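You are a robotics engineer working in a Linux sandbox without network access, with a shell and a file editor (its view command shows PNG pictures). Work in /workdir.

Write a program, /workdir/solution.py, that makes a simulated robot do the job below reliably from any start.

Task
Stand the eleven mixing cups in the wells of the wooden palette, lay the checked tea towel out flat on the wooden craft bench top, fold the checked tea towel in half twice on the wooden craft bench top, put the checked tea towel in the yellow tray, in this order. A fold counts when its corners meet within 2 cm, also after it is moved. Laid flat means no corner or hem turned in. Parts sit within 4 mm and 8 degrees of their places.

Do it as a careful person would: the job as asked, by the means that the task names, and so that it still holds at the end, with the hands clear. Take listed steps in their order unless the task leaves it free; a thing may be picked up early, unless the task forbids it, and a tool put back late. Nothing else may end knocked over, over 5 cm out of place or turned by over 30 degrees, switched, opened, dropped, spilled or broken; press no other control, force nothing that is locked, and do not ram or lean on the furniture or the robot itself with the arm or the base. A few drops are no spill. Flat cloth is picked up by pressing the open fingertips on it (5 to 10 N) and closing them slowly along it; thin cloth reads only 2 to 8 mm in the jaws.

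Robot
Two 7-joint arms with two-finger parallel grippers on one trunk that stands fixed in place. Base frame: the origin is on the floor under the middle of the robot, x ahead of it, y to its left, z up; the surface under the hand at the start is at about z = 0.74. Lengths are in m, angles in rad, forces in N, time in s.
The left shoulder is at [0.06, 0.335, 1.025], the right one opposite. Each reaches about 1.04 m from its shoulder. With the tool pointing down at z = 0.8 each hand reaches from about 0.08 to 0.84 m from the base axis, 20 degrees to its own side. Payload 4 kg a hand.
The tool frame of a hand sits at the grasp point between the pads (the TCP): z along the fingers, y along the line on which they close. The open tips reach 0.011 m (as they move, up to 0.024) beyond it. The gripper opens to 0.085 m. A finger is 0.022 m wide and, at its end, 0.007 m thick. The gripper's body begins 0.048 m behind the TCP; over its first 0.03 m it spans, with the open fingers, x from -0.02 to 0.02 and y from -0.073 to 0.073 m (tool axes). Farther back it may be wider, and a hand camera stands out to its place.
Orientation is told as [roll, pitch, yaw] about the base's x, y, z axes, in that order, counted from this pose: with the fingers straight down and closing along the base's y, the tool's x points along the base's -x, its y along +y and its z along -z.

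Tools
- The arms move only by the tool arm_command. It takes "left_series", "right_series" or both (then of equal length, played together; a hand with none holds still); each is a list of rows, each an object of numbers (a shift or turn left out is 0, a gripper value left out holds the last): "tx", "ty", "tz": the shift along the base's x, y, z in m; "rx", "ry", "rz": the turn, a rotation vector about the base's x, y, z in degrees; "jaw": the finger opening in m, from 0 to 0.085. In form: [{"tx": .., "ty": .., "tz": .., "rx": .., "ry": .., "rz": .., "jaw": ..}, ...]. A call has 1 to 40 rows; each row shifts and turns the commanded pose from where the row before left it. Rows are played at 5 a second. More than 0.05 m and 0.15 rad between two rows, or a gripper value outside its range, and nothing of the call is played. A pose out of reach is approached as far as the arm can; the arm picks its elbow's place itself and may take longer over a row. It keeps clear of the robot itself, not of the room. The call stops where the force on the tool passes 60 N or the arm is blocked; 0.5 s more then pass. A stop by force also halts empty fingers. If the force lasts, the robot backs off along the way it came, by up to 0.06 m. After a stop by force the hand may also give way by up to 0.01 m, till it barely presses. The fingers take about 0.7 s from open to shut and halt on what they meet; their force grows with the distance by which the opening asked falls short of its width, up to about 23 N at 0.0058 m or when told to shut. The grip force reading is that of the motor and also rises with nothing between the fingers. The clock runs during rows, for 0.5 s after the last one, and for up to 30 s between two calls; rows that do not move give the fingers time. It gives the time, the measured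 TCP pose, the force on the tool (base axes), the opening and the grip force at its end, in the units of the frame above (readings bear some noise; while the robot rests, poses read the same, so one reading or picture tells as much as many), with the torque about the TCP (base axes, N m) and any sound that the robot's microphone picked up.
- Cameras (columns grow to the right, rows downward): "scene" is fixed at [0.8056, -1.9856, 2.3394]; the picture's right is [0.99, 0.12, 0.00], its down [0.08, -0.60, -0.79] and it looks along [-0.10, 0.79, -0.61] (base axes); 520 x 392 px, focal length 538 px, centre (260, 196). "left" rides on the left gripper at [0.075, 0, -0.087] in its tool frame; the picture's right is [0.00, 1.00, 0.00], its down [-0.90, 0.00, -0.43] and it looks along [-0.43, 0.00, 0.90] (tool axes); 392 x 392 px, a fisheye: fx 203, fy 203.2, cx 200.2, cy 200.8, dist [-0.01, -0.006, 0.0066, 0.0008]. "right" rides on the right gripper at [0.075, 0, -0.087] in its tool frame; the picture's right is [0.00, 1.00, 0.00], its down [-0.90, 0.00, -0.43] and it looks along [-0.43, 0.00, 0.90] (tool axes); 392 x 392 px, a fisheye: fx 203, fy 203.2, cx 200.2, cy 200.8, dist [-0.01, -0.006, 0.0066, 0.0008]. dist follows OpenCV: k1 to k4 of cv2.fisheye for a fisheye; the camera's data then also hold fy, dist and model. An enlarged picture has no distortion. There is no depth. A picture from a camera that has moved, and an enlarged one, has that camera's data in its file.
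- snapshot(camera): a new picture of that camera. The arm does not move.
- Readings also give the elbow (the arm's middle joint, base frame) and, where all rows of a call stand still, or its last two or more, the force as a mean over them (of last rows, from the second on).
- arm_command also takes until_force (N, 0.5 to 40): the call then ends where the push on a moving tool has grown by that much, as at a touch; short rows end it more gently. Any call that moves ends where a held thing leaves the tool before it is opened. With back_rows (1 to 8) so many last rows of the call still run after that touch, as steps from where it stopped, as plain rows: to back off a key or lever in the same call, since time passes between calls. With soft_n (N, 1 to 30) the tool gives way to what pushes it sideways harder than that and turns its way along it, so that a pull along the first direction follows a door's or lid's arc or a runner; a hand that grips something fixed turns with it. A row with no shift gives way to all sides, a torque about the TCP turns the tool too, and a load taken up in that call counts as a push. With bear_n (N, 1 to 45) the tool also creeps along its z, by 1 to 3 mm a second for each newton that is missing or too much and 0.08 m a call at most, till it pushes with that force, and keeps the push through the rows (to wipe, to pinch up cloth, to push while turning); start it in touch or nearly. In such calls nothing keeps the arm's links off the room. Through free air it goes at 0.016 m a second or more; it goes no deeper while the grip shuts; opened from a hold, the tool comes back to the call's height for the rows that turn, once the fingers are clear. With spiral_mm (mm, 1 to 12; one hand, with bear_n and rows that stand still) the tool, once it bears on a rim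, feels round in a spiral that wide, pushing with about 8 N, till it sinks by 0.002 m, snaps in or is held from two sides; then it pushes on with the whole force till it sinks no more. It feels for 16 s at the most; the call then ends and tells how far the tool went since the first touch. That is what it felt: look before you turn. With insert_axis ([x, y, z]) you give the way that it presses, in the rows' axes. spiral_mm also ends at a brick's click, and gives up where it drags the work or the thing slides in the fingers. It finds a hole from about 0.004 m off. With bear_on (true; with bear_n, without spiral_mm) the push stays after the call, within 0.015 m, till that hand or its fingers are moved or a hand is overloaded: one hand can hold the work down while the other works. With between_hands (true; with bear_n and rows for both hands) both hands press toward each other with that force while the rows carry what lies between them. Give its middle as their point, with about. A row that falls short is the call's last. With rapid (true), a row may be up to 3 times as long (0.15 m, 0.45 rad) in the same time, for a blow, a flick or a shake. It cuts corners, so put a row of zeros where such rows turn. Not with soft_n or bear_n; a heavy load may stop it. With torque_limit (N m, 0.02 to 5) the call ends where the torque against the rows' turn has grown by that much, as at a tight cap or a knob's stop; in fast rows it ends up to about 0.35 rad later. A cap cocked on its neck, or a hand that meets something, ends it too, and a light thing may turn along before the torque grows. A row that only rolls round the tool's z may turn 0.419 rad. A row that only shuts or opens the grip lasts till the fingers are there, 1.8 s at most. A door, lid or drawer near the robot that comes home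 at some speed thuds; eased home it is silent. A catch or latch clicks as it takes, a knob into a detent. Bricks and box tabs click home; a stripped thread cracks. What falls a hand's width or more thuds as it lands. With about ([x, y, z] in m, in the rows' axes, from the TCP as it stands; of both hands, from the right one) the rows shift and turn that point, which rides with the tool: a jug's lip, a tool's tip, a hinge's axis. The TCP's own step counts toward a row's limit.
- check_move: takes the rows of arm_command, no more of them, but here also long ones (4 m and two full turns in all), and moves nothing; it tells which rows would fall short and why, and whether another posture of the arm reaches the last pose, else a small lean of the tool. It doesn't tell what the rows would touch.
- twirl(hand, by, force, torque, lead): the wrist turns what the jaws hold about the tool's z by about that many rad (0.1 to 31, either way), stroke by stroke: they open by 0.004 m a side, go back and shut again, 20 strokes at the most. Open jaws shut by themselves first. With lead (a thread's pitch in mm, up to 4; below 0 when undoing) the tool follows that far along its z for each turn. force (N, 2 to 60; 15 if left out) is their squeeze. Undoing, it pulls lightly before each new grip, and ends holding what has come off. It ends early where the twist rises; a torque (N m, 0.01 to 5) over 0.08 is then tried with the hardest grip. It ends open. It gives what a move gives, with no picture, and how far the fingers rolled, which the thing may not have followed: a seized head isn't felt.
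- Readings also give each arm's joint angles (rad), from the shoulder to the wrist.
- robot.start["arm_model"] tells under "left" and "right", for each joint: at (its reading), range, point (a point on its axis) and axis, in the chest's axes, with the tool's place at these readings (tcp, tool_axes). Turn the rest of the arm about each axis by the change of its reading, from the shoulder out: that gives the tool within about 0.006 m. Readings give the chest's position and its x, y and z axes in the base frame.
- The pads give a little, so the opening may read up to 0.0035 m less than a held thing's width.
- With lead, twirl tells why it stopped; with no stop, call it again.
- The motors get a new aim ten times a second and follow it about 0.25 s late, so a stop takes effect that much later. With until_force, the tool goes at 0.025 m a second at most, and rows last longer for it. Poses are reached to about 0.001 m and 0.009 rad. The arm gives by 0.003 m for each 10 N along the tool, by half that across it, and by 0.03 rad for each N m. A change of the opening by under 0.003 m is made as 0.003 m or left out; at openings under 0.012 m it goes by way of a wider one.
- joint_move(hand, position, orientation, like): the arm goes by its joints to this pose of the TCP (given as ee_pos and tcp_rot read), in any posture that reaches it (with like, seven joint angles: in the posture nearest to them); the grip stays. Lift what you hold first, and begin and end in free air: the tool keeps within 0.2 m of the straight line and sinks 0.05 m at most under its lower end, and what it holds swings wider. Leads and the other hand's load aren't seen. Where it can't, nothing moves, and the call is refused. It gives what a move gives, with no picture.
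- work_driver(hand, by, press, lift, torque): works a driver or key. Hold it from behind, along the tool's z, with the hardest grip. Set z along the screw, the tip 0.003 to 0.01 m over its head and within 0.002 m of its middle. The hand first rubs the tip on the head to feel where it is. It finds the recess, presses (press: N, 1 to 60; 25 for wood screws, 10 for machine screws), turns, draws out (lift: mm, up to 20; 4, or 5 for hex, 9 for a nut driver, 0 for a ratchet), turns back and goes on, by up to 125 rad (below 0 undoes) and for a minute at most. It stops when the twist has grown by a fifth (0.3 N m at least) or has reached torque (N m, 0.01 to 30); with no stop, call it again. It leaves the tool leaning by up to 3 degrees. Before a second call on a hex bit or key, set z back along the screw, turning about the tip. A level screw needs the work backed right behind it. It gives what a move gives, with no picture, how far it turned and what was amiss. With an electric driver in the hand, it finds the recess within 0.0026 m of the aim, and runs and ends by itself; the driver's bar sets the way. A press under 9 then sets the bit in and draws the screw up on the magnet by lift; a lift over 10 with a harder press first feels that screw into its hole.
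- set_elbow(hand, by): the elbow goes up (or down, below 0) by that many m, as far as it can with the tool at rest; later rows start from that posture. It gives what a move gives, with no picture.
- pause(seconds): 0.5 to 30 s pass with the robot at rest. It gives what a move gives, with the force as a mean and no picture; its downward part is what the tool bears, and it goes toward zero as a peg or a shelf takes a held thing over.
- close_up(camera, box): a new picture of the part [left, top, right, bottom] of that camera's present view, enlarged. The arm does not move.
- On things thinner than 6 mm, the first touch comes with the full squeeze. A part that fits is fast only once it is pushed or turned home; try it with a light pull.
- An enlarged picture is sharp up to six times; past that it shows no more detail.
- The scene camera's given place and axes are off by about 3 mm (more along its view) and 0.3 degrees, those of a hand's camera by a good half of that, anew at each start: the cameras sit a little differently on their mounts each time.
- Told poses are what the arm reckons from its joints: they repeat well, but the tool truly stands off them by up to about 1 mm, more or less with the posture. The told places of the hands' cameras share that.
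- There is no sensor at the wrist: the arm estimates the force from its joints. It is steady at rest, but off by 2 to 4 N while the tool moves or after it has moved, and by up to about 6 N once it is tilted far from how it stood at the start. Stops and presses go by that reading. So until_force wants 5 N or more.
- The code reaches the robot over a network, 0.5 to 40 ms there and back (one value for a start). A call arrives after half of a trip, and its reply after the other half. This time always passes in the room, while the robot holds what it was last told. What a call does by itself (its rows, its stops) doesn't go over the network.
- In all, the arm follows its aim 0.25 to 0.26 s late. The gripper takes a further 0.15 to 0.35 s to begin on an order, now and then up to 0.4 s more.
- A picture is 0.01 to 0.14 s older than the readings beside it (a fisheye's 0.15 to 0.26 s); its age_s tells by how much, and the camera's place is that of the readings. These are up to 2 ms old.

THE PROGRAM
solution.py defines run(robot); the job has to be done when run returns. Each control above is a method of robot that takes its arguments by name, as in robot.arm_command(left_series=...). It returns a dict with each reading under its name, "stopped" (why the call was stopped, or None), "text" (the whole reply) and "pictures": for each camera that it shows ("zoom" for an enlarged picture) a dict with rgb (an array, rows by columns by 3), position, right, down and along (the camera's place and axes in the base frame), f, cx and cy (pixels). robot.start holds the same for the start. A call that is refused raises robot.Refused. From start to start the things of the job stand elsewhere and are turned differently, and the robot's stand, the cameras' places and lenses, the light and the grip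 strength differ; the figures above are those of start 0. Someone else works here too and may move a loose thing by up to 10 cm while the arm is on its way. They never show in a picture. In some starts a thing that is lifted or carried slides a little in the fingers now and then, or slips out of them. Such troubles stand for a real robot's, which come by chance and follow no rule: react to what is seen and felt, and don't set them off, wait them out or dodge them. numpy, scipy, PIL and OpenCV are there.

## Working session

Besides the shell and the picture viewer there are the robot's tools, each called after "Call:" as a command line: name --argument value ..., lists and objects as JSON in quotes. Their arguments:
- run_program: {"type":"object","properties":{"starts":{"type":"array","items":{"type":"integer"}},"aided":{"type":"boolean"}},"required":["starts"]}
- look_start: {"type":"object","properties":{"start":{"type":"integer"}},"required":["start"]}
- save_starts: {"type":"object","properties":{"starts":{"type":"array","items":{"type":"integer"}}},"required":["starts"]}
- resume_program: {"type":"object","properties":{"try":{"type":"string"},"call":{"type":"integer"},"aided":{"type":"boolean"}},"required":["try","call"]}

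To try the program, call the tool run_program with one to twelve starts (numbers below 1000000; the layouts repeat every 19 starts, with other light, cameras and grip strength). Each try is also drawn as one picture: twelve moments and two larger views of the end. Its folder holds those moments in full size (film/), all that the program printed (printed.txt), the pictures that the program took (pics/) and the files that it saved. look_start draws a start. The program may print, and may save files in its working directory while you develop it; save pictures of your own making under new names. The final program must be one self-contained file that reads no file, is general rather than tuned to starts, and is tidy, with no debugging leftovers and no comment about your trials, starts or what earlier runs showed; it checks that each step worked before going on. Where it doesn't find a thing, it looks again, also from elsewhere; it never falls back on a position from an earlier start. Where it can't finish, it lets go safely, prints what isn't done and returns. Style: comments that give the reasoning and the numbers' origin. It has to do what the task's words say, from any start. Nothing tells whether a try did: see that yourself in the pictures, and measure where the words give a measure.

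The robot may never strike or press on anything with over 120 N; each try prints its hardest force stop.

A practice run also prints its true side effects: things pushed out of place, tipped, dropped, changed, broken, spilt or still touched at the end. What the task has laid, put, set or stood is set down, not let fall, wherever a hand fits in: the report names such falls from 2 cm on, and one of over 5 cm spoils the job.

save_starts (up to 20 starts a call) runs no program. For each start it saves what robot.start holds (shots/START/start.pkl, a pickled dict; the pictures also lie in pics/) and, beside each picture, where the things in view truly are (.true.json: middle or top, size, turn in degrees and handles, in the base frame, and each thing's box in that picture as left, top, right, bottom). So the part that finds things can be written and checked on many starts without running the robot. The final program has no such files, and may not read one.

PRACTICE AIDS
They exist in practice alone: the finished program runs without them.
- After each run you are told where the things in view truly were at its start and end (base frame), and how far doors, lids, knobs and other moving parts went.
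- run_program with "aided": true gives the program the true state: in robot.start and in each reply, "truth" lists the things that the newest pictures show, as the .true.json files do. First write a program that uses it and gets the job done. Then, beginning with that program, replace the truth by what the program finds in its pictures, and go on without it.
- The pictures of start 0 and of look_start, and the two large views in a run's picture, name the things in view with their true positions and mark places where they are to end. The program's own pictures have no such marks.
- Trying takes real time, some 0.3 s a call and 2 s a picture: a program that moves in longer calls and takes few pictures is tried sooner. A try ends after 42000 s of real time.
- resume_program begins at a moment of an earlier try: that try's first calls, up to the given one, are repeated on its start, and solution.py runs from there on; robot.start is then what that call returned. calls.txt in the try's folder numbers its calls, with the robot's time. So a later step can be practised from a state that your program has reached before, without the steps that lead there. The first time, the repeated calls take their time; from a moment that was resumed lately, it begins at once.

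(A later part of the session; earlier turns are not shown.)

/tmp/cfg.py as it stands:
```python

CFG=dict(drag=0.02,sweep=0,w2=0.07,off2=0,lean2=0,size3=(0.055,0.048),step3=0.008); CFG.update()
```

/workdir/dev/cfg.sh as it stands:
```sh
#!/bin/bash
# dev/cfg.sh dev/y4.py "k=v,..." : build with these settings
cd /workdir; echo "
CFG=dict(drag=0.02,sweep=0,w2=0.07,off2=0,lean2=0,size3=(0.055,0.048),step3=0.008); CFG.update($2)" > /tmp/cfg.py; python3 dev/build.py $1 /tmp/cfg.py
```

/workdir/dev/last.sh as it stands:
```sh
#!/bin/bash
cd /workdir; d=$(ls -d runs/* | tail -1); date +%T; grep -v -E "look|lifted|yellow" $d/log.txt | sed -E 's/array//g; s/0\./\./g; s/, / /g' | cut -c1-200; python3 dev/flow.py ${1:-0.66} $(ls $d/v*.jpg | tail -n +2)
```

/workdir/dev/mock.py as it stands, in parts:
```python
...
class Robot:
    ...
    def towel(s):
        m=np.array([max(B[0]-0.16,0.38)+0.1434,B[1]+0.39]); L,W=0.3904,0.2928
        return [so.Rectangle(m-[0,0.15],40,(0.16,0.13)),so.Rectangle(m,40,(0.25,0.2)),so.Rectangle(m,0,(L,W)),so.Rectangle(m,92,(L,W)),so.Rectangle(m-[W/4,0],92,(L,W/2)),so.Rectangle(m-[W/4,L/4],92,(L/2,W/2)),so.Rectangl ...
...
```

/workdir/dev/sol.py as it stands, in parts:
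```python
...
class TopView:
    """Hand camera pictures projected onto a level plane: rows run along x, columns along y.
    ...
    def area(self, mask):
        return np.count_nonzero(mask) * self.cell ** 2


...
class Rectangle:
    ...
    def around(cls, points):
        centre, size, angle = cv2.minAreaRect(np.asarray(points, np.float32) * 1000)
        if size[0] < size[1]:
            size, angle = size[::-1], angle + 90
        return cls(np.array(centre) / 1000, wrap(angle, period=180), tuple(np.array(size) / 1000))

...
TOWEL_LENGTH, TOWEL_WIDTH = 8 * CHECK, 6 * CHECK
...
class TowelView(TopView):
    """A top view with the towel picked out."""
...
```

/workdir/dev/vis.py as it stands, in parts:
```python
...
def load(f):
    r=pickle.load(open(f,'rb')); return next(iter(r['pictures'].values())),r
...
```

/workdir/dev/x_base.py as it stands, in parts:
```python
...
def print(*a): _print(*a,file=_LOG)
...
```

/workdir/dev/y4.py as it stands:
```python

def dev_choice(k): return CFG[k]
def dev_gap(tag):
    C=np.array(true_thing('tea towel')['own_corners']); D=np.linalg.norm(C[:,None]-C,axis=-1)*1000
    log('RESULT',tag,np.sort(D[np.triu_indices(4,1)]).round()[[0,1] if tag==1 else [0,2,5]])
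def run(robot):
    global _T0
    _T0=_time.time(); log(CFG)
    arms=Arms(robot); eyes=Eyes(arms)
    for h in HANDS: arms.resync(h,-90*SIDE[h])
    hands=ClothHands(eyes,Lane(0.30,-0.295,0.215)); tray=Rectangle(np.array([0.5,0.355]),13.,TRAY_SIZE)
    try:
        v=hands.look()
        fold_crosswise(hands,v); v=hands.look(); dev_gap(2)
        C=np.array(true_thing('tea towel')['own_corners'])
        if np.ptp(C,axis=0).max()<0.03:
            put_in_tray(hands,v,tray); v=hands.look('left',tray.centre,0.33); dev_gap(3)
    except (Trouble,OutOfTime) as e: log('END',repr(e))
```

```bash
cd /workdir && cat src/p6*.py dev/hooks.py dev/y2.py dev/y3.py
```

```text
# ----------------------------------------------------------------------------------------
# Seeing the towel
#
# It measures 8 x 6 checks. A pink stripe runs along two sides of every check, and stripes
# are red where they cross. So one corner has a stripe along both its hems, the opposite
# one along neither, and the other two along one hem each.
# ----------------------------------------------------------------------------------------

CHECK, STRIPE = 0.0488, 0.0145
TOWEL_LENGTH, TOWEL_WIDTH = 8 * CHECK, 6 * CHECK
TOWEL_DIAGONAL = np.hypot(TOWEL_LENGTH, TOWEL_WIDTH)
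CLOTH_Z = BENCH_Z + 0.002
# The pattern's misfit is 0.06 to 0.13 at a flat corner and up to 0.2 at a wavy one. Where a
# fold only looks like a corner, it is 0.22 or more.
REAL_MISFIT = 0.21


def stripe_at(distance):
    """1 on a stripe and 0 off it, at this distance from a striped hem; blurred like a picture."""
    off_middle = np.abs(wrap(distance - STRIPE / 2, period=CHECK))
    return np.clip(0.5 + (STRIPE / 2 - off_middle) / 0.004, 0.0, 1.0)


@dataclass
class Corner:
    """A point that juts out of the towel's outline."""
    point: np.ndarray
    hems: np.ndarray  # unit vectors along its two sides
    stripes: tuple    # for each, 1 if it sets out across a stripe, and -1 if across white
    misfit: float     # how unlike a real, flat corner it looks

    @property
    def real(self):
        return self.misfit < REAL_MISFIT

    @property
    def inward(self):
        return unit(self.hems.sum(axis=0))

    def facing(self, point):
        """The same corner, with that hem first which leads towards a point."""
        order = 1 if (self.hems[0] - self.hems[1]) @ (point - self.point) > 0 else -1
        return Corner(self.point, self.hems[::order], self.stripes[::order], self.misfit)


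@dataclass
class Hem:
    """A stretch of hem by which the towel can be lifted."""
    ends: tuple  # as corners that face each other; the first one is real
    length: float

    @property
    def flat(self):
        return self.ends[1].real


class TowelView(TopView):
    """A top view with the towel picked out."""

    def __init__(self, pictures, low, high, edge_x, z=CLOTH_Z):
        super().__init__(pictures, low, high, z, 0.001)
        usable = self.seen & (self.xy[..., 0] > edge_x)
        usable &= self.brightness > np.median(self.brightness[usable]) - 0.95  # no grippers
        # Wood is no more red than yellow; the squares are by 0.8, or by 0.5 when blurred.
        squares = opened(usable & (self.redness - self.yellowness > 0.35), 2)
        if self.area(squares) < STRIPE ** 2:
            raise Trouble("the towel is not in sight")
        # The cloth next to the red squares shows what its colours are in this light.
        beside = usable & (cv2.dilate(squares.astype(np.uint8), disc(12)) > 0)
        beside &= ~squares
        cloth_level = np.percentile(self.yellowness[beside], 35)
        paleness = np.clip((cloth_level + 0.16 - self.yellowness) / 0.12, 0.0, 1.0)
        pale = usable & (paleness > 0.5)
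        pale &= self.redness > np.percentile(self.redness[beside & pale], 15) - 0.17  # not green
        pale = opened(pale | squares, 2)
        self.cloth = ndimage.binary_fill_holes(largest_part(closed(pale, 2), squares))
        self.bare = usable & (paleness < 0.5)
        self.cover = cv2.GaussianBlur(np.float32(~self.bare | self.cloth), (0, 0), 1.5)
        # 0 for white, 1 for pink and 2 for red: the number of stripes at each place.
        white = np.percentile(self.redness[self.cloth], 25)
        self.stripes = np.interp(self.redness - white, [0.0, 0.165, 0.8], [0, 1, 2])
        self.edge = self.outline(self.cloth)
        self.centre = self.xy[self.cloth].mean(axis=0)
        self.cut_off = self.sample(ndimage.distance_transform_edt(self.seen), self.edge) < 6

    @cached_property
    def corners(self):
        """The sharp points of the outline, those most like a real corner first."""
        edge = ndimage.gaussian_filter1d(self.edge, 2.0, axis=0, mode="wrap")
        ahead, behind = np.roll(edge, -18, axis=0) - edge, np.roll(edge, 18, axis=0) - edge
        angles = np.degrees(np.arctan2(cross(ahead.T, behind.T), (ahead * behind).sum(axis=1)))
        angles %= 360
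        sharpest = angles == ndimage.minimum_filter1d(angles, 25, mode="wrap")
        sharpest &= ~self.cut_off
        found = [self.match_corner(edge[i], bearing(ahead[i]), bearing(ahead[i]) + angles[i])
                 for i in np.flatnonzero(sharpest & (angles < max(135, angles.min() + 15)))]
        return sorted(found, key=lambda corner: corner.misfit)

    def match_pattern(self, guess, u, v, depth, phase=0.0):
        """Fit a patch of the pattern, and any bare bench beside it, near a guess. Its points
        lie u and v along the guess's hems, and `depth` inside the cloth's edge."""
        on_cloth, by_hem = depth > 0.002, (depth < 0.01) & (u + v < 0.045) & (depth.min() < 0)
        cover = np.clip(0.5 + depth[by_hem] / 0.004, 0.0, 1.0)
        pattern = stripe_at(guess.stripes[0] * (u + phase)) + stripe_at(guess.stripes[1] * v)

        def placed(fit):
            hems = direction([bearing(hem) for hem in guess.hems] + fit[2:4]).T
            return guess.point + fit[:2], hems

        def misfits(fit):
            point, hems = placed(fit)
            xy = point + (np.stack([u, v], axis=1) * (1 + fit[4:])) @ hems
            return np.concatenate([
                (self.sample(self.stripes, xy) - pattern)[on_cloth] / np.sqrt(on_cloth.sum()),
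                (self.sample(self.cover, xy[by_hem]) - cover) / np.sqrt(2 * by_hem.sum() + 1),
                # Cloth shears and wrinkles a little, but hardly stretches.
                [0.4 * hems[0] @ hems[1], *fit[4:]]])

        best = least_squares(misfits, np.zeros(6), x_scale=[0.002, 0.002, 4, 4, 0.05, 0.05],
                             max_nfev=20, ftol=1e-3)
        return Corner(*placed(best.x), guess.stripes, float(np.linalg.norm(best.fun)))

    def match_corner(self, point, first, second):
        """The kind of corner that best fits a point of the outline whose sides run at these
        bearings."""
        u, v = np.mgrid[-0.009:0.075:0.003, -0.009:0.075:0.003]
        u, v = u[u + v < 0.105], v[u + v < 0.105]
        square = direction((first + second) / 2 + np.array([-45, 45])).T
        corner = min((self.match_pattern(Corner(point, square, stripes, 0), u, v, np.minimum(u, v))
                      for stripes in itertools.product((1, -1), repeat=2)),
                     key=lambda match: match.misfit)
        if not corner.real:
            corner.point, corner.hems = point, direction([first, second]).T
        return corner

    def follow_hem(self, corner):
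        """Follow a real corner's first hem, half a check at a time, as far as the pattern fits,
        and yield the stretches that end beside the bare bench. If nothing lies across the hem,
        the one to the crumpled tip at its other end comes last."""
        u, v = (grid.ravel() for grid in np.mgrid[-0.058:-0.003:0.003, 0.003:0.058:0.003])
        length, stride = 1.5 * CHECK, CHECK / 2
        end = replace(corner, point=corner.point + length * corner.hems[0])
        while length < TOWEL_LENGTH - stride / 2:
            guess = replace(end, point=end.point + stride * end.hems[0])
            match = self.match_pattern(guess, u, v, v, length + stride)
            if match.misfit > 0.3 or np.linalg.norm(match.point - guess.point) > 0.008:
                break
            end, length = match, length + stride
            if end.real and self.is_bare(end.point - [[0.005, 0.01], [0.03, 0.01]] @ end.hems):
                yield Hem((corner, replace(end, hems=end.hems * [[-1], [1]])), length)
        for tip in self.corners:
            chord = tip.point - corner.point
            distance = np.linalg.norm(chord)
            if not tip.real and length < distance < TOWEL_LENGTH + 0.02 \
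                    and chord @ corner.hems[0] > distance * np.cos(np.radians(14)):
                beside = np.linspace(corner.point, tip.point, 10) - 0.02 * corner.hems[1]
                if length > 0.6 * distance or self.is_bare(beside):
                    yield Hem((corner, tip), distance)

    def is_bare(self, points):
        return self.sample(self.cover, points).mean() < 0.25

    @cached_property
    def hems(self):
        """The best first: a whole hem, else the longest; a crumpled end counts against it."""
        def merit(hem):
            end = hem.ends[1]
            whole = hem.flat and self.is_bare(end.point + [[-0.01, 0.01], [-0.01, 0.03]] @ end.hems)
            return hem.length + CHECK * (hem.flat + 2 * whole)

        found = [hem for corner in self.corners if corner.real for along in corner.hems
                 for hem in self.follow_hem(corner.facing(corner.point + along))]
        return sorted(found, key=merit, reverse=True)
# ---- dev hooks ----
import time as _time, pickle as _pickle
_T0=_time.time(); _LOG=open('log.txt','a',buffering=1); DEV=dict(t=0,calls=0,truth=[],n=0)
np.set_printoptions(precision=4,suppress=True,linewidth=200,legacy='1.25')
def log(*a):
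    print(f"[{DEV['calls']} {DEV['t']:.0f}s {_time.time()-_T0:.0f}r]",*[round(x,4) if isinstance(x,float) else x for x in a],file=_LOG)
def dev_call(c,args,r):
    DEV['calls']+=1; DEV['t']=r.get('t',DEV['t'])
    if r.get('truth'): DEV['truth']=r['truth']
    x=[f'{k}: {v}' for k,v in r.items() if 'out of reach' in k or 'fall short' in k or 'sound' in k or 'hear' in k]
    if r['stopped'] or x: log('  !!',c,(r['stopped'] or '')[:110],*[s[:200] for s in x])
def true_thing(name):
    return next((t for t in DEV['truth'] if name in t['name']),None)
def log_towel(tag=''):
    t=true_thing('tea towel')
    if t: log('  TRUE',tag,t['own_corners'],t['lies_open'],t['top_z'])
def dump(tag,**data):
    DEV['n']+=1; _pickle.dump(dict(data,truth=DEV['truth']),open(f"d{DEV['n']:03d}_{tag}.pkl",'wb'))
def show(tag,view,lines=(),texts=()):
    DEV['n']+=1; im=view.rgb[...,::-1].copy()
    px=lambda p: np.round((np.asarray(p)[...,:2]-view.low)[...,::-1]/view.cell).astype(np.int32)
    for pts,col in lines: cv2.polylines(im,[px(pts)],False,col,1,cv2.LINE_AA)
    for p,s in texts:
        for col,th in(((0,0,0),3),((255,255,255),1)): cv2.putText(im,s,tuple(int(v) for v in np.minimum(px(p)+4,[im.shape[1]-8*len(s),im.shape[0]-3])),0,0.45,col,th)
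    cv2.imwrite(f"v{DEV['n']:03d}_{tag}_{DEV['calls']}.jpg",im)
def scene_shot(arms,p,r=0.3):
    if 'sc' not in DEV: DEV['sc']=arms.robot.start['pictures'].get('scene') or arms.call('snapshot',camera='scene')['pictures']['scene']
    c=DEV['sc']; u,v=project(c,p); w=c['f']*r/camera_coordinates(c,p)[2]
    rep=arms.call('close_up',camera='scene',box=[float(x) for x in(max(0,u-w*1.3),max(0,v-w),min(520,u+w*1.3),min(392,v+w))])
    DEV['n']+=1; cv2.imwrite(f"v{DEV['n']:03d}_scene_{DEV['calls']}.jpg",rep['pictures']['zoom']['rgb'][...,::-1])
def hand_shot(arms,h,tag,box=(110,130,290,310)):
    rep=arms.call('close_up',camera=h,box=list(box))
    DEV['n']+=1; cv2.imwrite(f"v{DEV['n']:03d}_{tag}_{DEV['calls']}.jpg",rep['pictures']['zoom']['rgb'][...,::-1])
def dev_towel(view,pictures,lane,tag='towel'):
    dump(tag,pictures=pictures,low=view.low,high=view.xy[-1,-1],edge_x=lane.edge_x); DEV['n']-=1
    C=view.corners; t=true_thing('tea towel')
    L=[([k.point+0.02*k.hems[0],k.point,k.point+0.02*k.hems[1]],(0,160,0) if k.real else (0,255,255)) for k in C]
    L+=[([e.point+0.006*e.hems[1] for e in h.ends],(255,128,0)) for h in view.hems]
    if t: L+=[([np.array(q[:2])+0.004*direction(a) for a in range(0,361,45)],(255,0,0)) for q in t['own_corners']]
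    show(tag,view,L,[(k.point,f'{k.stripes.count(1)}:{k.misfit:.2f}') for k in C if k.misfit<0.45])
    log('look',[(k.point.round(3).tolist(),k.stripes.count(1),round(k.misfit,2)) for k in C if k.misfit<0.45],'hems',list({(id(h.ends[0])):round(h.length/CHECK,1) for h in view.hems[::-1]}.values())); log_towel()
import os as _os
START=int(__import__('re').findall(r'start(\d+)',_os.getcwd())[0]) if 'start' in _os.getcwd() else -1
RNG=np.random.default_rng(abs(START))
class OutOfTime(Exception): pass
def dev_budget():
    if _time.time()-_T0>DEV.get('budget',1e9): raise OutOfTime()
def true_cups(): return [t for t in DEV['truth'] if 'mixing' in t['name']]
def dev_inhand(eyes):
    q=eyes.arms.pose('right'); c=q[:3]+tool_axes(q)@GRIP_IN_TOOL
    dump('inhand',pictures=[eyes.close_up('right',c[:2]-0.025,c[:2]+0.025,c[2])],pose=q)
    T=sorted(true_cups(),key=lambda t:np.linalg.norm(t['centre']-c))
    if T: log('  in hand',(T[0]['centre']-c).round(4),T[0]['tilt'])
def dev_tip_grip(hand,corner):
    st=DEV['style']; n=corner.inward; p=corner.point
    if st=='B': return Grip(hand,p+0.045*n,n,np.zeros(2),0.055)
    w=dict(C=0.05,D=0.065)[st]
    t=direction(bearing(n)+90); t=t*np.sign(-t[1]*SIDE[hand])
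    return Grip(hand,p+(w/2-0.005)*n,t,n,w)
def look_at_cup(eyes,cup,board,palette):
    c=cup.centre; P=[eyes.close_up('right',c[:2]-0.04,c[:2]+0.04,c[2])]
    t=min(true_cups(),key=lambda t:np.linalg.norm(t['centre']-c)); p=np.array(t['centre'])
    if t['tilt']<5: new=Cup(p)
    else:
        d=(p[:2]-board.centre); out=bearing(np.sign(d)*(np.abs(d)>np.array(BOARD_SIZE)/2)) if board.outside(p)>0 else cup.towards
        new=Cup(p,t['tilt'],wrap(t['yaw']+90,out,180) if t['tilt']>60 else out)
    dump('cup',pictures=P,guess=c,true=(new.centre,new.tilt,new.towards),board=(board.centre,board.angle),palette=(palette.centre,palette.angle))
    return new
def cups_test(arms,eyes):
    arms.move({'left':resting_pose('left')},rapid=True)
    board,view=find_board(eyes); pal=calibrate(eyes,palette_on(board,view)); log(pal,true_thing('palette'))
    def survey():
        arms.move({'right':viewing_pose('right',board.centre-[0.03,0],0.38,-90)},jaw=JAW_MAX,rapid=True)
        lo,hi=board.centre-[0.26,0.22],board.centre+[0.2,0.22]
        P=[eyes.snapshot('right')]; T=DEV['truth']; P+=eyes.tiles('right',lo,hi,0.777,3); DEV['truth']=T
        dump('survey',pictures=P,board=(board.centre,board.angle),palette=(pal.centre,pal.angle))
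        return [Cup(np.array(t['centre'])) for t in true_cups()]
    H=CupHand(eyes,board,pal); H.cups=survey(); W=well_centres(pal); W=W[np.lexsort((W[:,1],-W[:,0].round(2)))]
    for _ in range(20):
        dev_budget()
        loose=[c for c in H.cups if np.linalg.norm(W-c.centre[:2],axis=1).min()>0.003 or c.centre[2]>0.774]
        free=[w for w in W if all(np.linalg.norm(w-c.centre[:2])>0.03 for c in H.cups)]
        if not loose: break
        try:
            g=H.take(min(loose,key=lambda c:pal.outside(c.centre)+(board.outside(c.centre)>0)))
            if g.cup.tilt==0: H.stand_in_well(g,free[0])
            else: H.set_on_board(g)
        except Trouble as e:
            log('TROUBLE',e); H.let_go(); H.cups=survey()
    survey(); tp=true_thing('palette'); TW=well_centres(Rectangle(np.array(tp['centre'][:2]),tp['yaw'],PALETTE_SIZE))
    for t in true_cups(): d=np.array(t['centre'][:2])-TW; log('END',d[np.linalg.norm(d,axis=1).argmin()],t['centre'][2],t['tilt'])
def lane_test(arms,eyes,slide=True):
    board,view=find_board(eyes); ex=wood_extent(view)
    arms.move({'right':resting_pose('right',90)},rapid=True)
    tray,view=find_tray(eyes)
    yb=board.corners[:,1].max(); dy=yb+0.51-tray.corners[:,1].min()
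    if slide: tray=slide_tray(eyes,tray,tray.centre+[0,dy])
    return ClothHands(eyes,Lane(ex[0],yb,tray.corners[:,1].min()))
def towel_test(arms,eyes):
    hands=lane_test(arms,eyes)
    C=spread(hands); log('FLAT')
    fold_lengthwise(hands,C); v=hands.look()
    fold_crosswise(hands,v); v=hands.look()
def pinch_test(arms,eyes):
    hands=lane_test(arms,eyes,False)
    for i in range(99):
        dev_budget(); v=hands.look('right',height=0.36); DEV['style']='BCD'[i%3]
        C=sorted(v.corners,key=lambda c:-np.linalg.norm(c.point-v.centre)+RNG.normal()*0.02)
        g=first_in_reach(hands,(Grip.on_corner('right',c,v.centre) for c in C))
        try:
            hands.pinch([g]); arms.shift(['right'],*(0.3*(hands.lane.middle-v.centre)),z=0.1); hands.check_hold(); log('RESULT',DEV['style'],g.opening,'ok',arms.opening('right')); arms.shift(['right'],z=-0.1)
        except Trouble as e: log('RESULT',DEV['style'],g.opening,'fail',e)
        hands.let_go(['right'])
def run(robot):
    arms=Arms(robot); eyes=Eyes(arms)
    for h in HANDS[::-1]: arms.go_home(h)
    DEV['style']='BC'[START%2]; DEV['budget']=1200
    try: (towel_test if START<19 else cups_test if START<38 else pinch_test)(arms,eyes)
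    except (Trouble,OutOfTime) as e: log('END',repr(e))

OPT=dict(lay=[0,2],flap=[0.049,0.037],drag=[0.02,0.05],sweep=[0,1],w1=[0.04],inset1=[0.017,0.05],w2=[0.04,0.048],hands2=[1,2,1],off2=[0,0.02],size3=[(0.055,0.05),(0.04,0.035),(0.07,0.065)])
def dev_choice(k):
    o=OPT[k]; i=START//19
    i=dict(hands2=i,w2=i//3,drag=i,sweep=i//2,inset1=i//4,off2=i//6,size3=i//2).get(k,RNG.integers(60))
    v=o[i%len(o)]; log('  VARIANT',k,v); return v
def dev_gap(tag):
    C=np.array(true_thing('tea towel')['own_corners']); D=np.linalg.norm(C[:,None]-C,axis=-1)*1000
    log('RESULT',tag,np.sort(D[np.triu_indices(4,1)]).round()[[0,1] if tag==1 else [0,2,5]])
IDX=START%19
def lane_test(arms,eyes):
    board,view=find_board(eyes); ex=wood_extent(view)
    arms.move({'right':resting_pose('right',90)},rapid=True)
    home,view=find_tray(eyes)
    yb=board.corners[:,1].max(); dy=yb+0.51-home.corners[:,1].min()
    tray=slide_tray(eyes,home,home.centre+[0,dy])
    return ClothHands(eyes,Lane(ex[0],yb,tray.corners[:,1].min())),home,tray
def run(robot):
    arms=Arms(robot); eyes=Eyes(arms)
    DEV['budget']=1800
    try:
        for h in HANDS[::-1]: arms.go_home(h)
        hands,home,tray=lane_test(arms,eyes); log(hands.lane,home,tray)
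        C=spread(hands); log('FLAT')
        fold_lengthwise(hands,C); v=hands.look(); dev_gap(1)
        fold_crosswise(hands,v); v=hands.look(); dev_gap(2)
        DEV['budget']=2500; dev_budget()
        gap=home.corners[:,1].min()-v.edge[:,1].max()
        tray=slide_tray(eyes,tray,home.centre+[0,np.clip(0.03-gap,0,0.1)])
        put_in_tray(hands,v,tray); v=hands.look('left',tray.centre,0.33); dev_gap(3)
    except (Trouble,OutOfTime) as e: log('END',repr(e))
```

View /workdir/view/m.jpg

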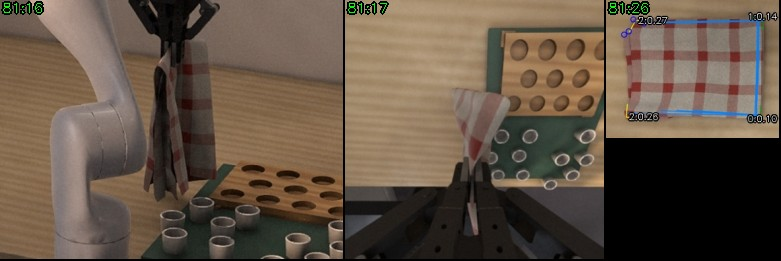

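```bash
cd /workdir && ls runs | tail -5; cat runs/014*/log.txt | cut -c1-260; echo; cat runs/013*/log.txt | grep -v look | cut -c1-220 | head -70
```

```text
012_start39
012_start61
012_start81
013_start81
014_start81
[0 0s 0r] {'drag': 0.02, 'sweep': 0, 'w2': 0.07, 'off2': 0, 'lean2': 0, 'size3': (0.055, 0.048), 'step3': 0.008}
[8 206s 9r] look [([0.596, 0.141], 0, 0.09), ([0.451, 0.138], 1, 0.11), ([0.597, -0.265], 1, 0.13), ([0.449, -0.26], 2, 0.16)] hems [8.0, 3.0, 3.0, 8.0, 3.0, 8.0, 8.0, 3.0]
[8 206s 9r]   TRUE  [[0.451, -0.258, 0.741], [0.453, 0.136, 0.741], [0.459, 0.134, 0.741], [0.462, -0.257, 0.741]] 0.52 0.756
[8 206s 9r] == fold 2 Rectangle(centre=array([ 0.5245, -0.0625]), angle=-90.0, size=(0.409, 0.151))
[12 226s 183r] pinched [('right', array([ 0.5245, -0.0625]), 0.0053, array([-1.5, -2.7,  9.2]), 0.766)]
[13 228s 198r]   lifted [0.0029]
[14 232s 258r]   TRUE hanging [[0.462, -0.309, 0.791], [0.461, -0.264, 0.787], [0.463, -0.278, 0.774], [0.479, -0.303, 0.777]] 0.08 0.986
[14 232s 258r]   tips [array([ 0.5234, -0.2669,  0.9557])] [0.0029]
[18 236s 305r]   TRUE before release [[0.452, -0.209, 0.741], [0.457, -0.193, 0.741], [0.469, -0.215, 0.741], [0.474, -0.223, 0.741]] 0.24 0.783
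[26 242s 331r] look [([0.602, -0.016], 0, 0.1), ([0.447, -0.012], 1, 0.14), ([0.599, -0.219], 2, 0.26), ([0.453, -0.205], 2, 0.27)] hems [3.0, 4.0, 4.2, 3.0]
[26 242s 331r]   TRUE  [[0.451, -0.208, 0.742], [0.457, -0.192, 0.741], [0.469, -0.215, 0.741], [0.474, -0.222, 0.741]] 0.26 0.768
[26 242s 331r] RESULT 2 [ 9. 19. 34.]

[2 0s 2r] == edge flat / edge lean
[6 222s 165r] pinched [('left', array([0.463, 0.06 ]), 0.0, array([ 0.1, -0.9,  8.8]), 0.7664), ('right', array([ 0.473, -0.18 ]), 0.0077, array([-1.6,  1.5,  9.2]), 0.7686)]
[6 222s 165r] TROUBLE the left hand holds no cloth
[7 223s 179r]   !! arm_command stopped in row 1 (left hand): the held thing left the tool; the commanded pose is now the measured one
[7 223s 179r] TROUBLE stopped in row 1 (left hand): the held thing left the tool; the commanded pose is now the measured one
[7 223s 179r] RESULT [0.0, 0.004]
[9 223s 183r]   TRUE  [[0.442, -0.225, 0.779], [0.446, 0.114, 0.741], [0.454, 0.115, 0.741], [0.443, -0.227, 0.741]] 0.47 0.779
[13 230s 253r] == mid lean / mid wide
[17 245s 400r] pinched [('left', array([0.53, 0.01]), 0.0055, array([ 2.2, -5. , 11.2]), 0.7681), ('right', array([ 0.52, -0.2 ]), 0.0064, array([0.3, 7.6, 9.1]), 0.7664)]
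[18 246s 410r]   lifted [0.0059, 0.0059]
[19 247s 417r] RESULT [0.0059, 0.0059]
[21 247s 419r]   TRUE  [[0.468, -0.243, 0.756], [0.445, 0.07, 0.741], [0.457, 0.1, 0.741], [0.45, -0.24, 0.741]] 0.42 0.795
[25 252s 451r] == mid 20N / edge 20N
[29 265s 550r] pinched [('left', array([0.52, 0.09]), 0.0068, array([ 0.3, -3. , 19.3]), 0.7664), ('right', array([ 0.48, -0.12]), 0.0068, array([-1.3, -4.9, 20.1]), 0.7664)]
[30 267s 566r]   lifted [0.0033, 0.002]
[31 268s 575r] RESULT [0.0033, 0.002]
[33 268s 578r]   TRUE  [[0.428, -0.236, 0.742], [0.464, 0.111, 0.749], [0.471, 0.123, 0.762], [0.447, -0.265, 0.741]] 0.45 0.788
[34 269s 593r]   !! arm_command stopped in row 1 (left hand): the force on the tool passed its limit at 79 N (the readings are from after the 
[34 269s 593r] TROUBLE stopped in row 1 (left hand): the force on the tool passed its limit at 79 N (the readings are from after the stop); the commanded pose is now the measured one
```

```bash
cd /workdir && cat dev/ed.py dev/build.py && sed -i 's/<0.03:/<0.05:/' dev/y4.py && dev/cfg.sh dev/y4.py "lean2=25,w2=0.07" && tail -3 solution.py
```

```text
def sub(f,*pairs):
    import glob
    f=glob.glob('/workdir/src/'+f+'*')[0] if not f.startswith('dev') else '/workdir/'+f; s=open(f).read()
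    for a,b in zip(pairs[::2],pairs[1::2]):
        if isinstance(a,tuple):
            assert s.count(a[0])==1,(f,a[0],s.count(a[0])); i=s.index(a[0]); j=s.index(a[1],i+1) if a[1] else len(s); s=s[:i]+b+s[j:]
        else:
            assert s.count(a)==1,(f,a,s.count(a)); s=s.replace(a,b)
    open(f,'w').write(s)
import sys,glob
parts=[open(f).read().strip('\n') for f in sorted(glob.glob('/workdir/src/p*.py'))]
s='\n\n\n'.join(parts)+'\n'
if sys.argv[1:]==['final']:
    s=''.join(l for l in s.splitlines(True) if not l.rstrip().endswith('# DEV'))
else:
    open('/workdir/dev/sol.py','w').write(s+open('/workdir/dev/hooks.py').read().replace("open('log.txt','a',buffering=1)","__import__('sys').stdout"))
    s+=open('/workdir/dev/hooks.py').read()+''.join(open(f).read() for f in sys.argv[1:])
compile(s,'solution.py','exec')
open('/workdir/solution.py','w').write(s)
    except (Trouble,OutOfTime) as e: log('END',repr(e))

CFG=dict(drag=0.02,sweep=0,w2=0.07,off2=0,lean2=0,size3=(0.055,0.048),step3=0.008); CFG.update(lean2=25,w2=0.07)
```

Call:
resume_program --try "012_start81" --call 130 --aided true

```text
start 81: the program ran to its end; ended at 265 s after 41 calls; force stops 0; side effects: towel tray was pushed out of place; picture: runs/015_start81/film.png
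truly, at the start (base frame, m): mixing cup middle [0.368, -0.331, 0.764], turned -90.0 degrees; mixing cup middle [0.368, -0.397, 0.764], turned -90.0 degrees; mixing cup middle [0.336, -0.478, 0.764], turned -91.0 degrees; mixing cup middle [0.368, -0.529, 0.764], turned -90.0 degrees; mixing cup middle [0.422, -0.309, 0.764], turned -26.0 degrees; mixing cup middle [0.428, -0.379, 0.764], turned -16.0 degrees; mixing cup middle [0.416, -0.549, 0.764], turned 102.0 degrees; mixing cup middle [0.48, -0.331, 0.764], turned -90.0 degrees; mixing cup middle [0.48, -0.397, 0.764], turned -90.0 degrees; mixing cup middle [0.417, -0.488, 0.764], turned 96.0 degrees; mixing cup middle [0.48, -0.529, 0.764], turned -90.0 degrees; checked tea towel middle [0.54, -0.084, 0.758], its own corners [[0.523, -0.113, 0.741], [0.479, 0.004, 0.741], [0.54, 0.028, 0.741], [0.642, -0.193, 0.741]], 28% lying open; wooden craft bench top top [0.695, -0.105, 0.74], turned -90.0 degrees; towel tray top [0.502, 0.22, 0.744], turned -77.0 degrees; yellow tray middle [0.502, 0.22, 0.752], turned -77.0 degrees; cup board middle [0.51, -0.43, 0.748], turned -90.0 degrees
truly, at the end (base frame, m): mixing cup middle [0.368, -0.331, 0.764], turned -90.0 degrees; mixing cup middle [0.368, -0.397, 0.764], turned -90.0 degrees; mixing cup middle [0.336, -0.478, 0.764], turned -91.0 degrees; mixing cup middle [0.368, -0.529, 0.764], turned -90.0 degrees; mixing cup middle [0.422, -0.309, 0.764], turned -26.0 degrees; mixing cup middle [0.428, -0.379, 0.764], turned -16.0 degrees; mixing cup middle [0.416, -0.549, 0.764], turned 102.0 degrees; mixing cup middle [0.48, -0.331, 0.764], turned -90.0 degrees; mixing cup middle [0.48, -0.397, 0.764], turned -90.0 degrees; mixing cup middle [0.417,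 -0.488, 0.764], turned 96.0 degrees; mixing cup middle [0.48, -0.529, 0.764], turned -90.0 degrees; checked tea towel middle [0.501, 0.356, 0.752], its own corners [[0.391, 0.399, 0.751], [0.409, 0.401, 0.745], [0.401, 0.396, 0.746], [0.393, 0.384, 0.745]], 25% lying open; wooden craft bench top top [0.695, -0.105, 0.74], turned -90.0 degrees; towel tray top [0.5, 0.355, 0.744], turned -77.0 degrees; yellow tray middle [0.5, 0.355, 0.752], turned -77.0 degrees; cup board middle [0.51, -0.43, 0.748], turned -90.0 degrees
```

```bash
cd /workdir && dev/last.sh
```

```text
13:01:40
[0 0s 0r] {'drag': .02 'sweep': 0 'w2': .07 'off2': 0 'lean2': 25 'size3': (.055 .048) 'step3': .008}
[8 206s 8r]   TRUE  [[.451 -.258 .741] [.453 .136 .741] [.459 .134 .741] [.462 -.257 .741]] .52 .756
[8 206s 8r] == fold 2 Rectangle(centre=([ .5245 -.0625]) angle=-9.0 size=(.409 .151))
[12 223s 97r] pinched [('right' ([ .5245 -.0625]) .0033 ([ .8 -3.  1.6]) .7677)]
[14 229s 169r]   TRUE hanging [[.453 -.296 .788] [.45 -.268 .787] [.458 -.272 .785] [.465 -.293 .787]] .06 .983
[14 229s 169r]   tips [([ .5241 -.2681  .9547])] [.0033]
[18 233s 231r]   TRUE before release [[.45 -.209 .744] [.45 -.194 .741] [.458 -.203 .742] [.459 -.207 .743]] .24 .783
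[26 240s 275r]   TRUE  [[.45 -.208 .744] [.449 -.193 .741] [.458 -.202 .742] [.459 -.206 .743]] .27 .765
[26 240s 275r] RESULT 2 [ 4. 1. 17.]
[26 240s 275r] == carry Rectangle(centre=([ .5231 -.1143]) angle=-89.28828781843185 size=(.21312022399902344 .1536030731201172))
[29 249s 334r] pinched [('left' ([ .522  -.0282]) .0068 ([1.9 2.7 8.2]) .7662)]
[32 257s 442r]   TRUE hanging [[.354 .354 .817] [.39 .379 .812] [.386 .372 .81] [.373 .358 .813]] .07 1.019
[32 257s 442r]   tip [.3956 .3317 .9918] .0035
[33 261s 500r]   TRUE laid [[.398 .398 .752] [.413 .401 .745] [.405 .396 .746] [.398 .386 .745]] .22 .79
[41 265s 542r]   TRUE  [[.391 .399 .751] [.409 .401 .745] [.401 .396 .746] [.393 .384 .745]] .25 .774
[41 265s 542r] RESULT 3 [ 9. 14. 23.]
(261, 1288, 3)
```

View /workdir/view/m.jpg

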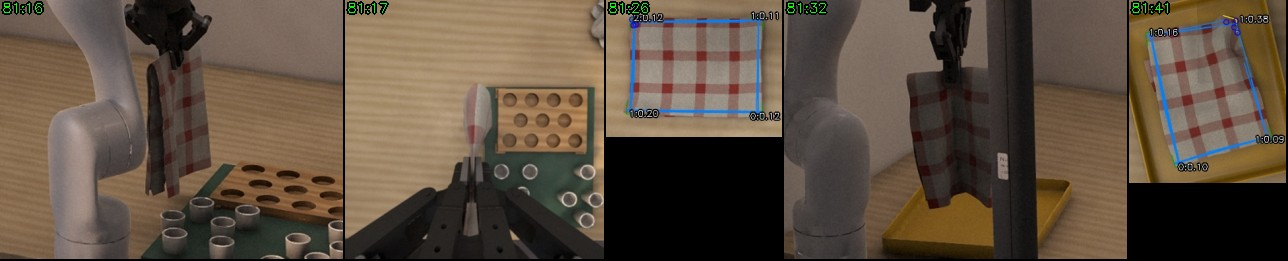

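```bash
cd /workdir && ls runs/015_start81/ && grep look runs/015_start81/log.txt | cut -c1-250 && cat > /tmp/t1.py <<'EOF'
import sys; sys.path.insert(0,'/workdir/dev')
from sol import *
import pickle,glob
ims=[]
for f,z in zip(sorted(glob.glob('/workdir/runs/015_start81/d*towel.pkl'))[1:],(0.748,0.752)):
    d=pickle.load(open(f,'rb'))
    v=TowelView(d['pictures'],d['low'],d['high'],d['edge_x'],z)
    print(v.eye,Rectangle.around(v.edge),v.area(v.cloth)/(TOWEL_LENGTH*TOWEL_WIDTH),[(c.point,c.misfit) for c in v.corners])
    w=TopView(d['pictures'],d['low'],d['high'],z,0.0004); im=w.rgb[...,::-1].copy()
    px=lambda p: np.round((np.asarray(p)[...,:2]-w.low)[...,::-1]/w.cell).astype(np.int32)
    cv2.polylines(im,[px(v.edge)],True,(0,255,0),1)
    t=[t for t in d['truth'] if 'tea' in t['name']][0]
    for q in t['own_corners']: cv2.circle(im,tuple(int(a) for a in px(q)),4,(255,0,0),1)
    ims.append(im)
H=max(i.shape[0] for i in ims)
cv2.imwrite('/workdir/view/m.jpg',np.hstack([np.pad(i,((0,H-i.shape[0]),(0,4),(0,0))) for i in ims]))
EOF
python3 /tmp/t1.py
```

```text
calls.txt
d001_towel.pkl
d004_towel.pkl
d006_towel.pkl
film
film.png
log.txt
pics
printed.txt
solution.py
v001_towel_8.jpg
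v002_scene_16.jpg
v003_held_17.jpg
v004_towel_26.jpg
v005_scene_32.jpg
v006_towel_41.jpg
[8 206s 8r] look [([0.596, 0.141], 0, 0.09), ([0.451, 0.138], 1, 0.11), ([0.597, -0.265], 1, 0.13), ([0.449, -0.26], 2, 0.16)] hems [8.0, 3.0, 3.0, 8.0, 3.0, 8.0, 8.0, 3.0]
[26 240s 275r] look [([0.445, -0.01], 1, 0.11), ([0.597, -0.011], 0, 0.12), ([0.448, -0.21], 2, 0.12), ([0.593, -0.217], 1, 0.2)] hems [3.0, 4.0, 4.0, 3.0, 4.0, 3.0, 3.0, 4.0]
[41 265s 542r] look [([0.571, 0.454], 1, 0.09), ([0.613, 0.307], 0, 0.1), ([0.409, 0.262], 1, 0.16), ([0.389, 0.399], 1, 0.38)] hems [2.5, 4.0, 4.0, 3.0, 3.0, 3.9]
[ 0.5552 -0.0389  1.1707] Rectangle(centre=array([ 0.5225, -0.114 ]), angle=-90.0, size=(0.208, 0.151)) 0.2582033699498342 [(array([ 0.4469, -0.0101]), 0.11024205469002364), (array([ 0.5968, -0.0112]), 0.11346775961020444), (array([ 0.4488, -0.2077]), 0.12458319754195028), (array([ 0.5921, -0.215 ]), 0.1990950378587519)]
[0.5002 0.3556 1.0701] Rectangle(centre=array([0.4929, 0.3519]), angle=15.554571151733398, size=(0.20222940063476563, 0.15143865966796874)) 0.24696192219833374 [(array([0.6099, 0.3081]), 0.07947448359455903), (array([0.5693, 0.4508]), 0.08158366011753149), (array([0.4116, 0.2642]), 0.14486678486825477), (array([0.391 , 0.3958]), 0.37795615437865876)]
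```

View /workdir/view/m.jpg

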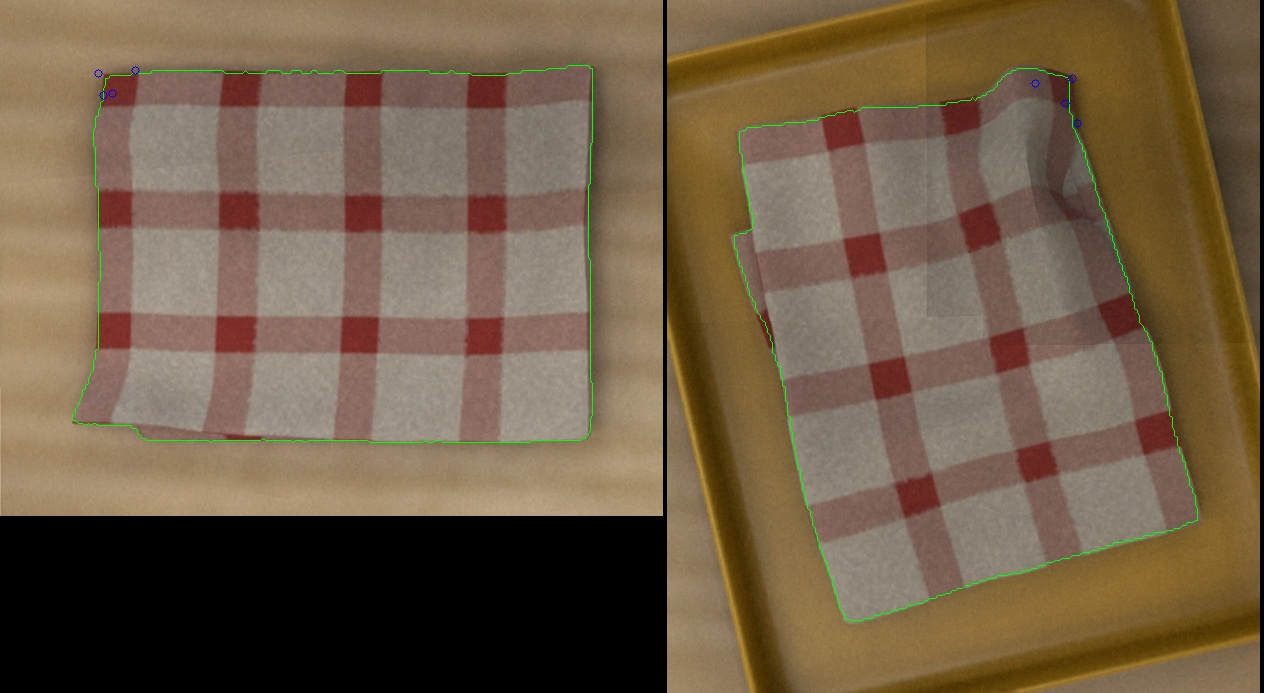

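```bash
cd /workdir && for s in 20 25 26 32; do ls runs/008_start$s | grep pkl | sed -E 's/d[0-9]+_//' | sort | uniq -c | tr '\n' ' '; echo; done; cat > /tmp/t2.py <<'EOF'
import sys; sys.path.insert(0,'/workdir/dev')
from sol import *
import pickle,glob
ims=[]
for s in (20,25,26,32):
    n=0
    for f in sorted(glob.glob(f'/workdir/runs/008_start{s}/d*_cup.pkl')):
        d=pickle.load(open(f,'rb'))
        if d['true'][1]==0:
            n+=1
            if n not in(1,5): continue
        im=cv2.resize(d['pictures'][0]['rgb'][...,::-1],(200,200),interpolation=cv2.INTER_AREA)
        cv2.putText(im,f"{s} {f[-12:-8]} {d['true'][1]:.0f} {d['true'][2]:.0f}",(2,12),0,0.45,(0,255,255),1); ims.append(im)
while len(ims)%7: ims.append(ims[0]*0)
cv2.imwrite('/workdir/view/m.jpg',np.vstack([np.hstack(ims[i:i+7]) for i in range(0,len(ims),7)]))
print(d['truth'][0])
EOF
python3 /tmp/t2.py
```

```text
      2 calib.pkl      15 cup.pkl      28 inhand.pkl       2 survey.pkl 
      2 calib.pkl      14 cup.pkl      26 inhand.pkl       2 survey.pkl 
      2 calib.pkl      22 cup.pkl      34 inhand.pkl       3 survey.pkl 
      2 calib.pkl      14 cup.pkl      24 inhand.pkl       3 survey.pkl 
{'name': 'mixing cup', 'centre': [0.453, -0.403, 0.769], 'size': [0.034, 0.032, 0.026], 'yaw': -142.0, 'tilt': 0, 'foot_top_z': [0.756, 0.782]}
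```

View /workdir/view/m.jpg

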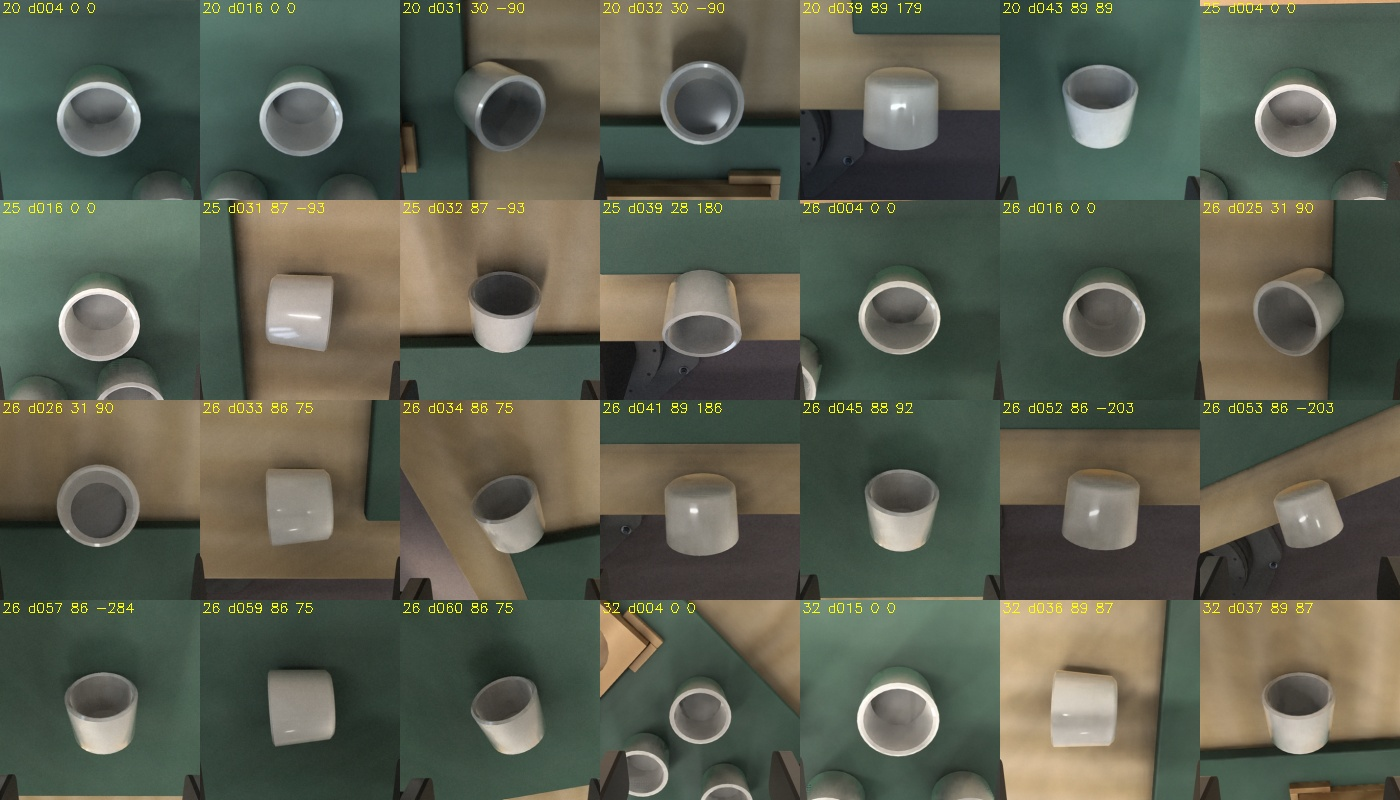

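```bash
cd /workdir && cat > /tmp/t3.py <<'EOF'
import sys; sys.path.insert(0,'/workdir/dev')
from sol import *
import pickle,glob
ims=[]
for s,k in ((26,0),(32,-1)):
    f=sorted(glob.glob(f'/workdir/runs/008_start{s}/d*_survey.pkl'))[k]
    d=pickle.load(open(f,'rb')); c=d['board'][0]
    v=TopView(d['pictures'],c-[0.26,0.22],c+[0.2,0.22],0.777,0.0007); ims.append(v.rgb[...,::-1])
top=np.hstack(ims); row=[]
for s,k in ((26,0),(26,1),(26,9),(20,13),(26,17),(32,21)):
    f=sorted(glob.glob(f'/workdir/runs/008_start{s}/d*_inhand.pkl'))[k]
    d=pickle.load(open(f,'rb')); row.append(cv2.resize(d['pictures'][0]['rgb'][...,::-1],(200,200),interpolation=cv2.INTER_AREA))
row=np.hstack(row); row=np.pad(row,((0,0),(0,top.shape[1]-row.shape[1]),(0,0)))
cv2.imwrite('/workdir/view/m.jpg',np.vstack([top,row]))
EOF
python3 /tmp/t3.py
```

```text
(no output)
```

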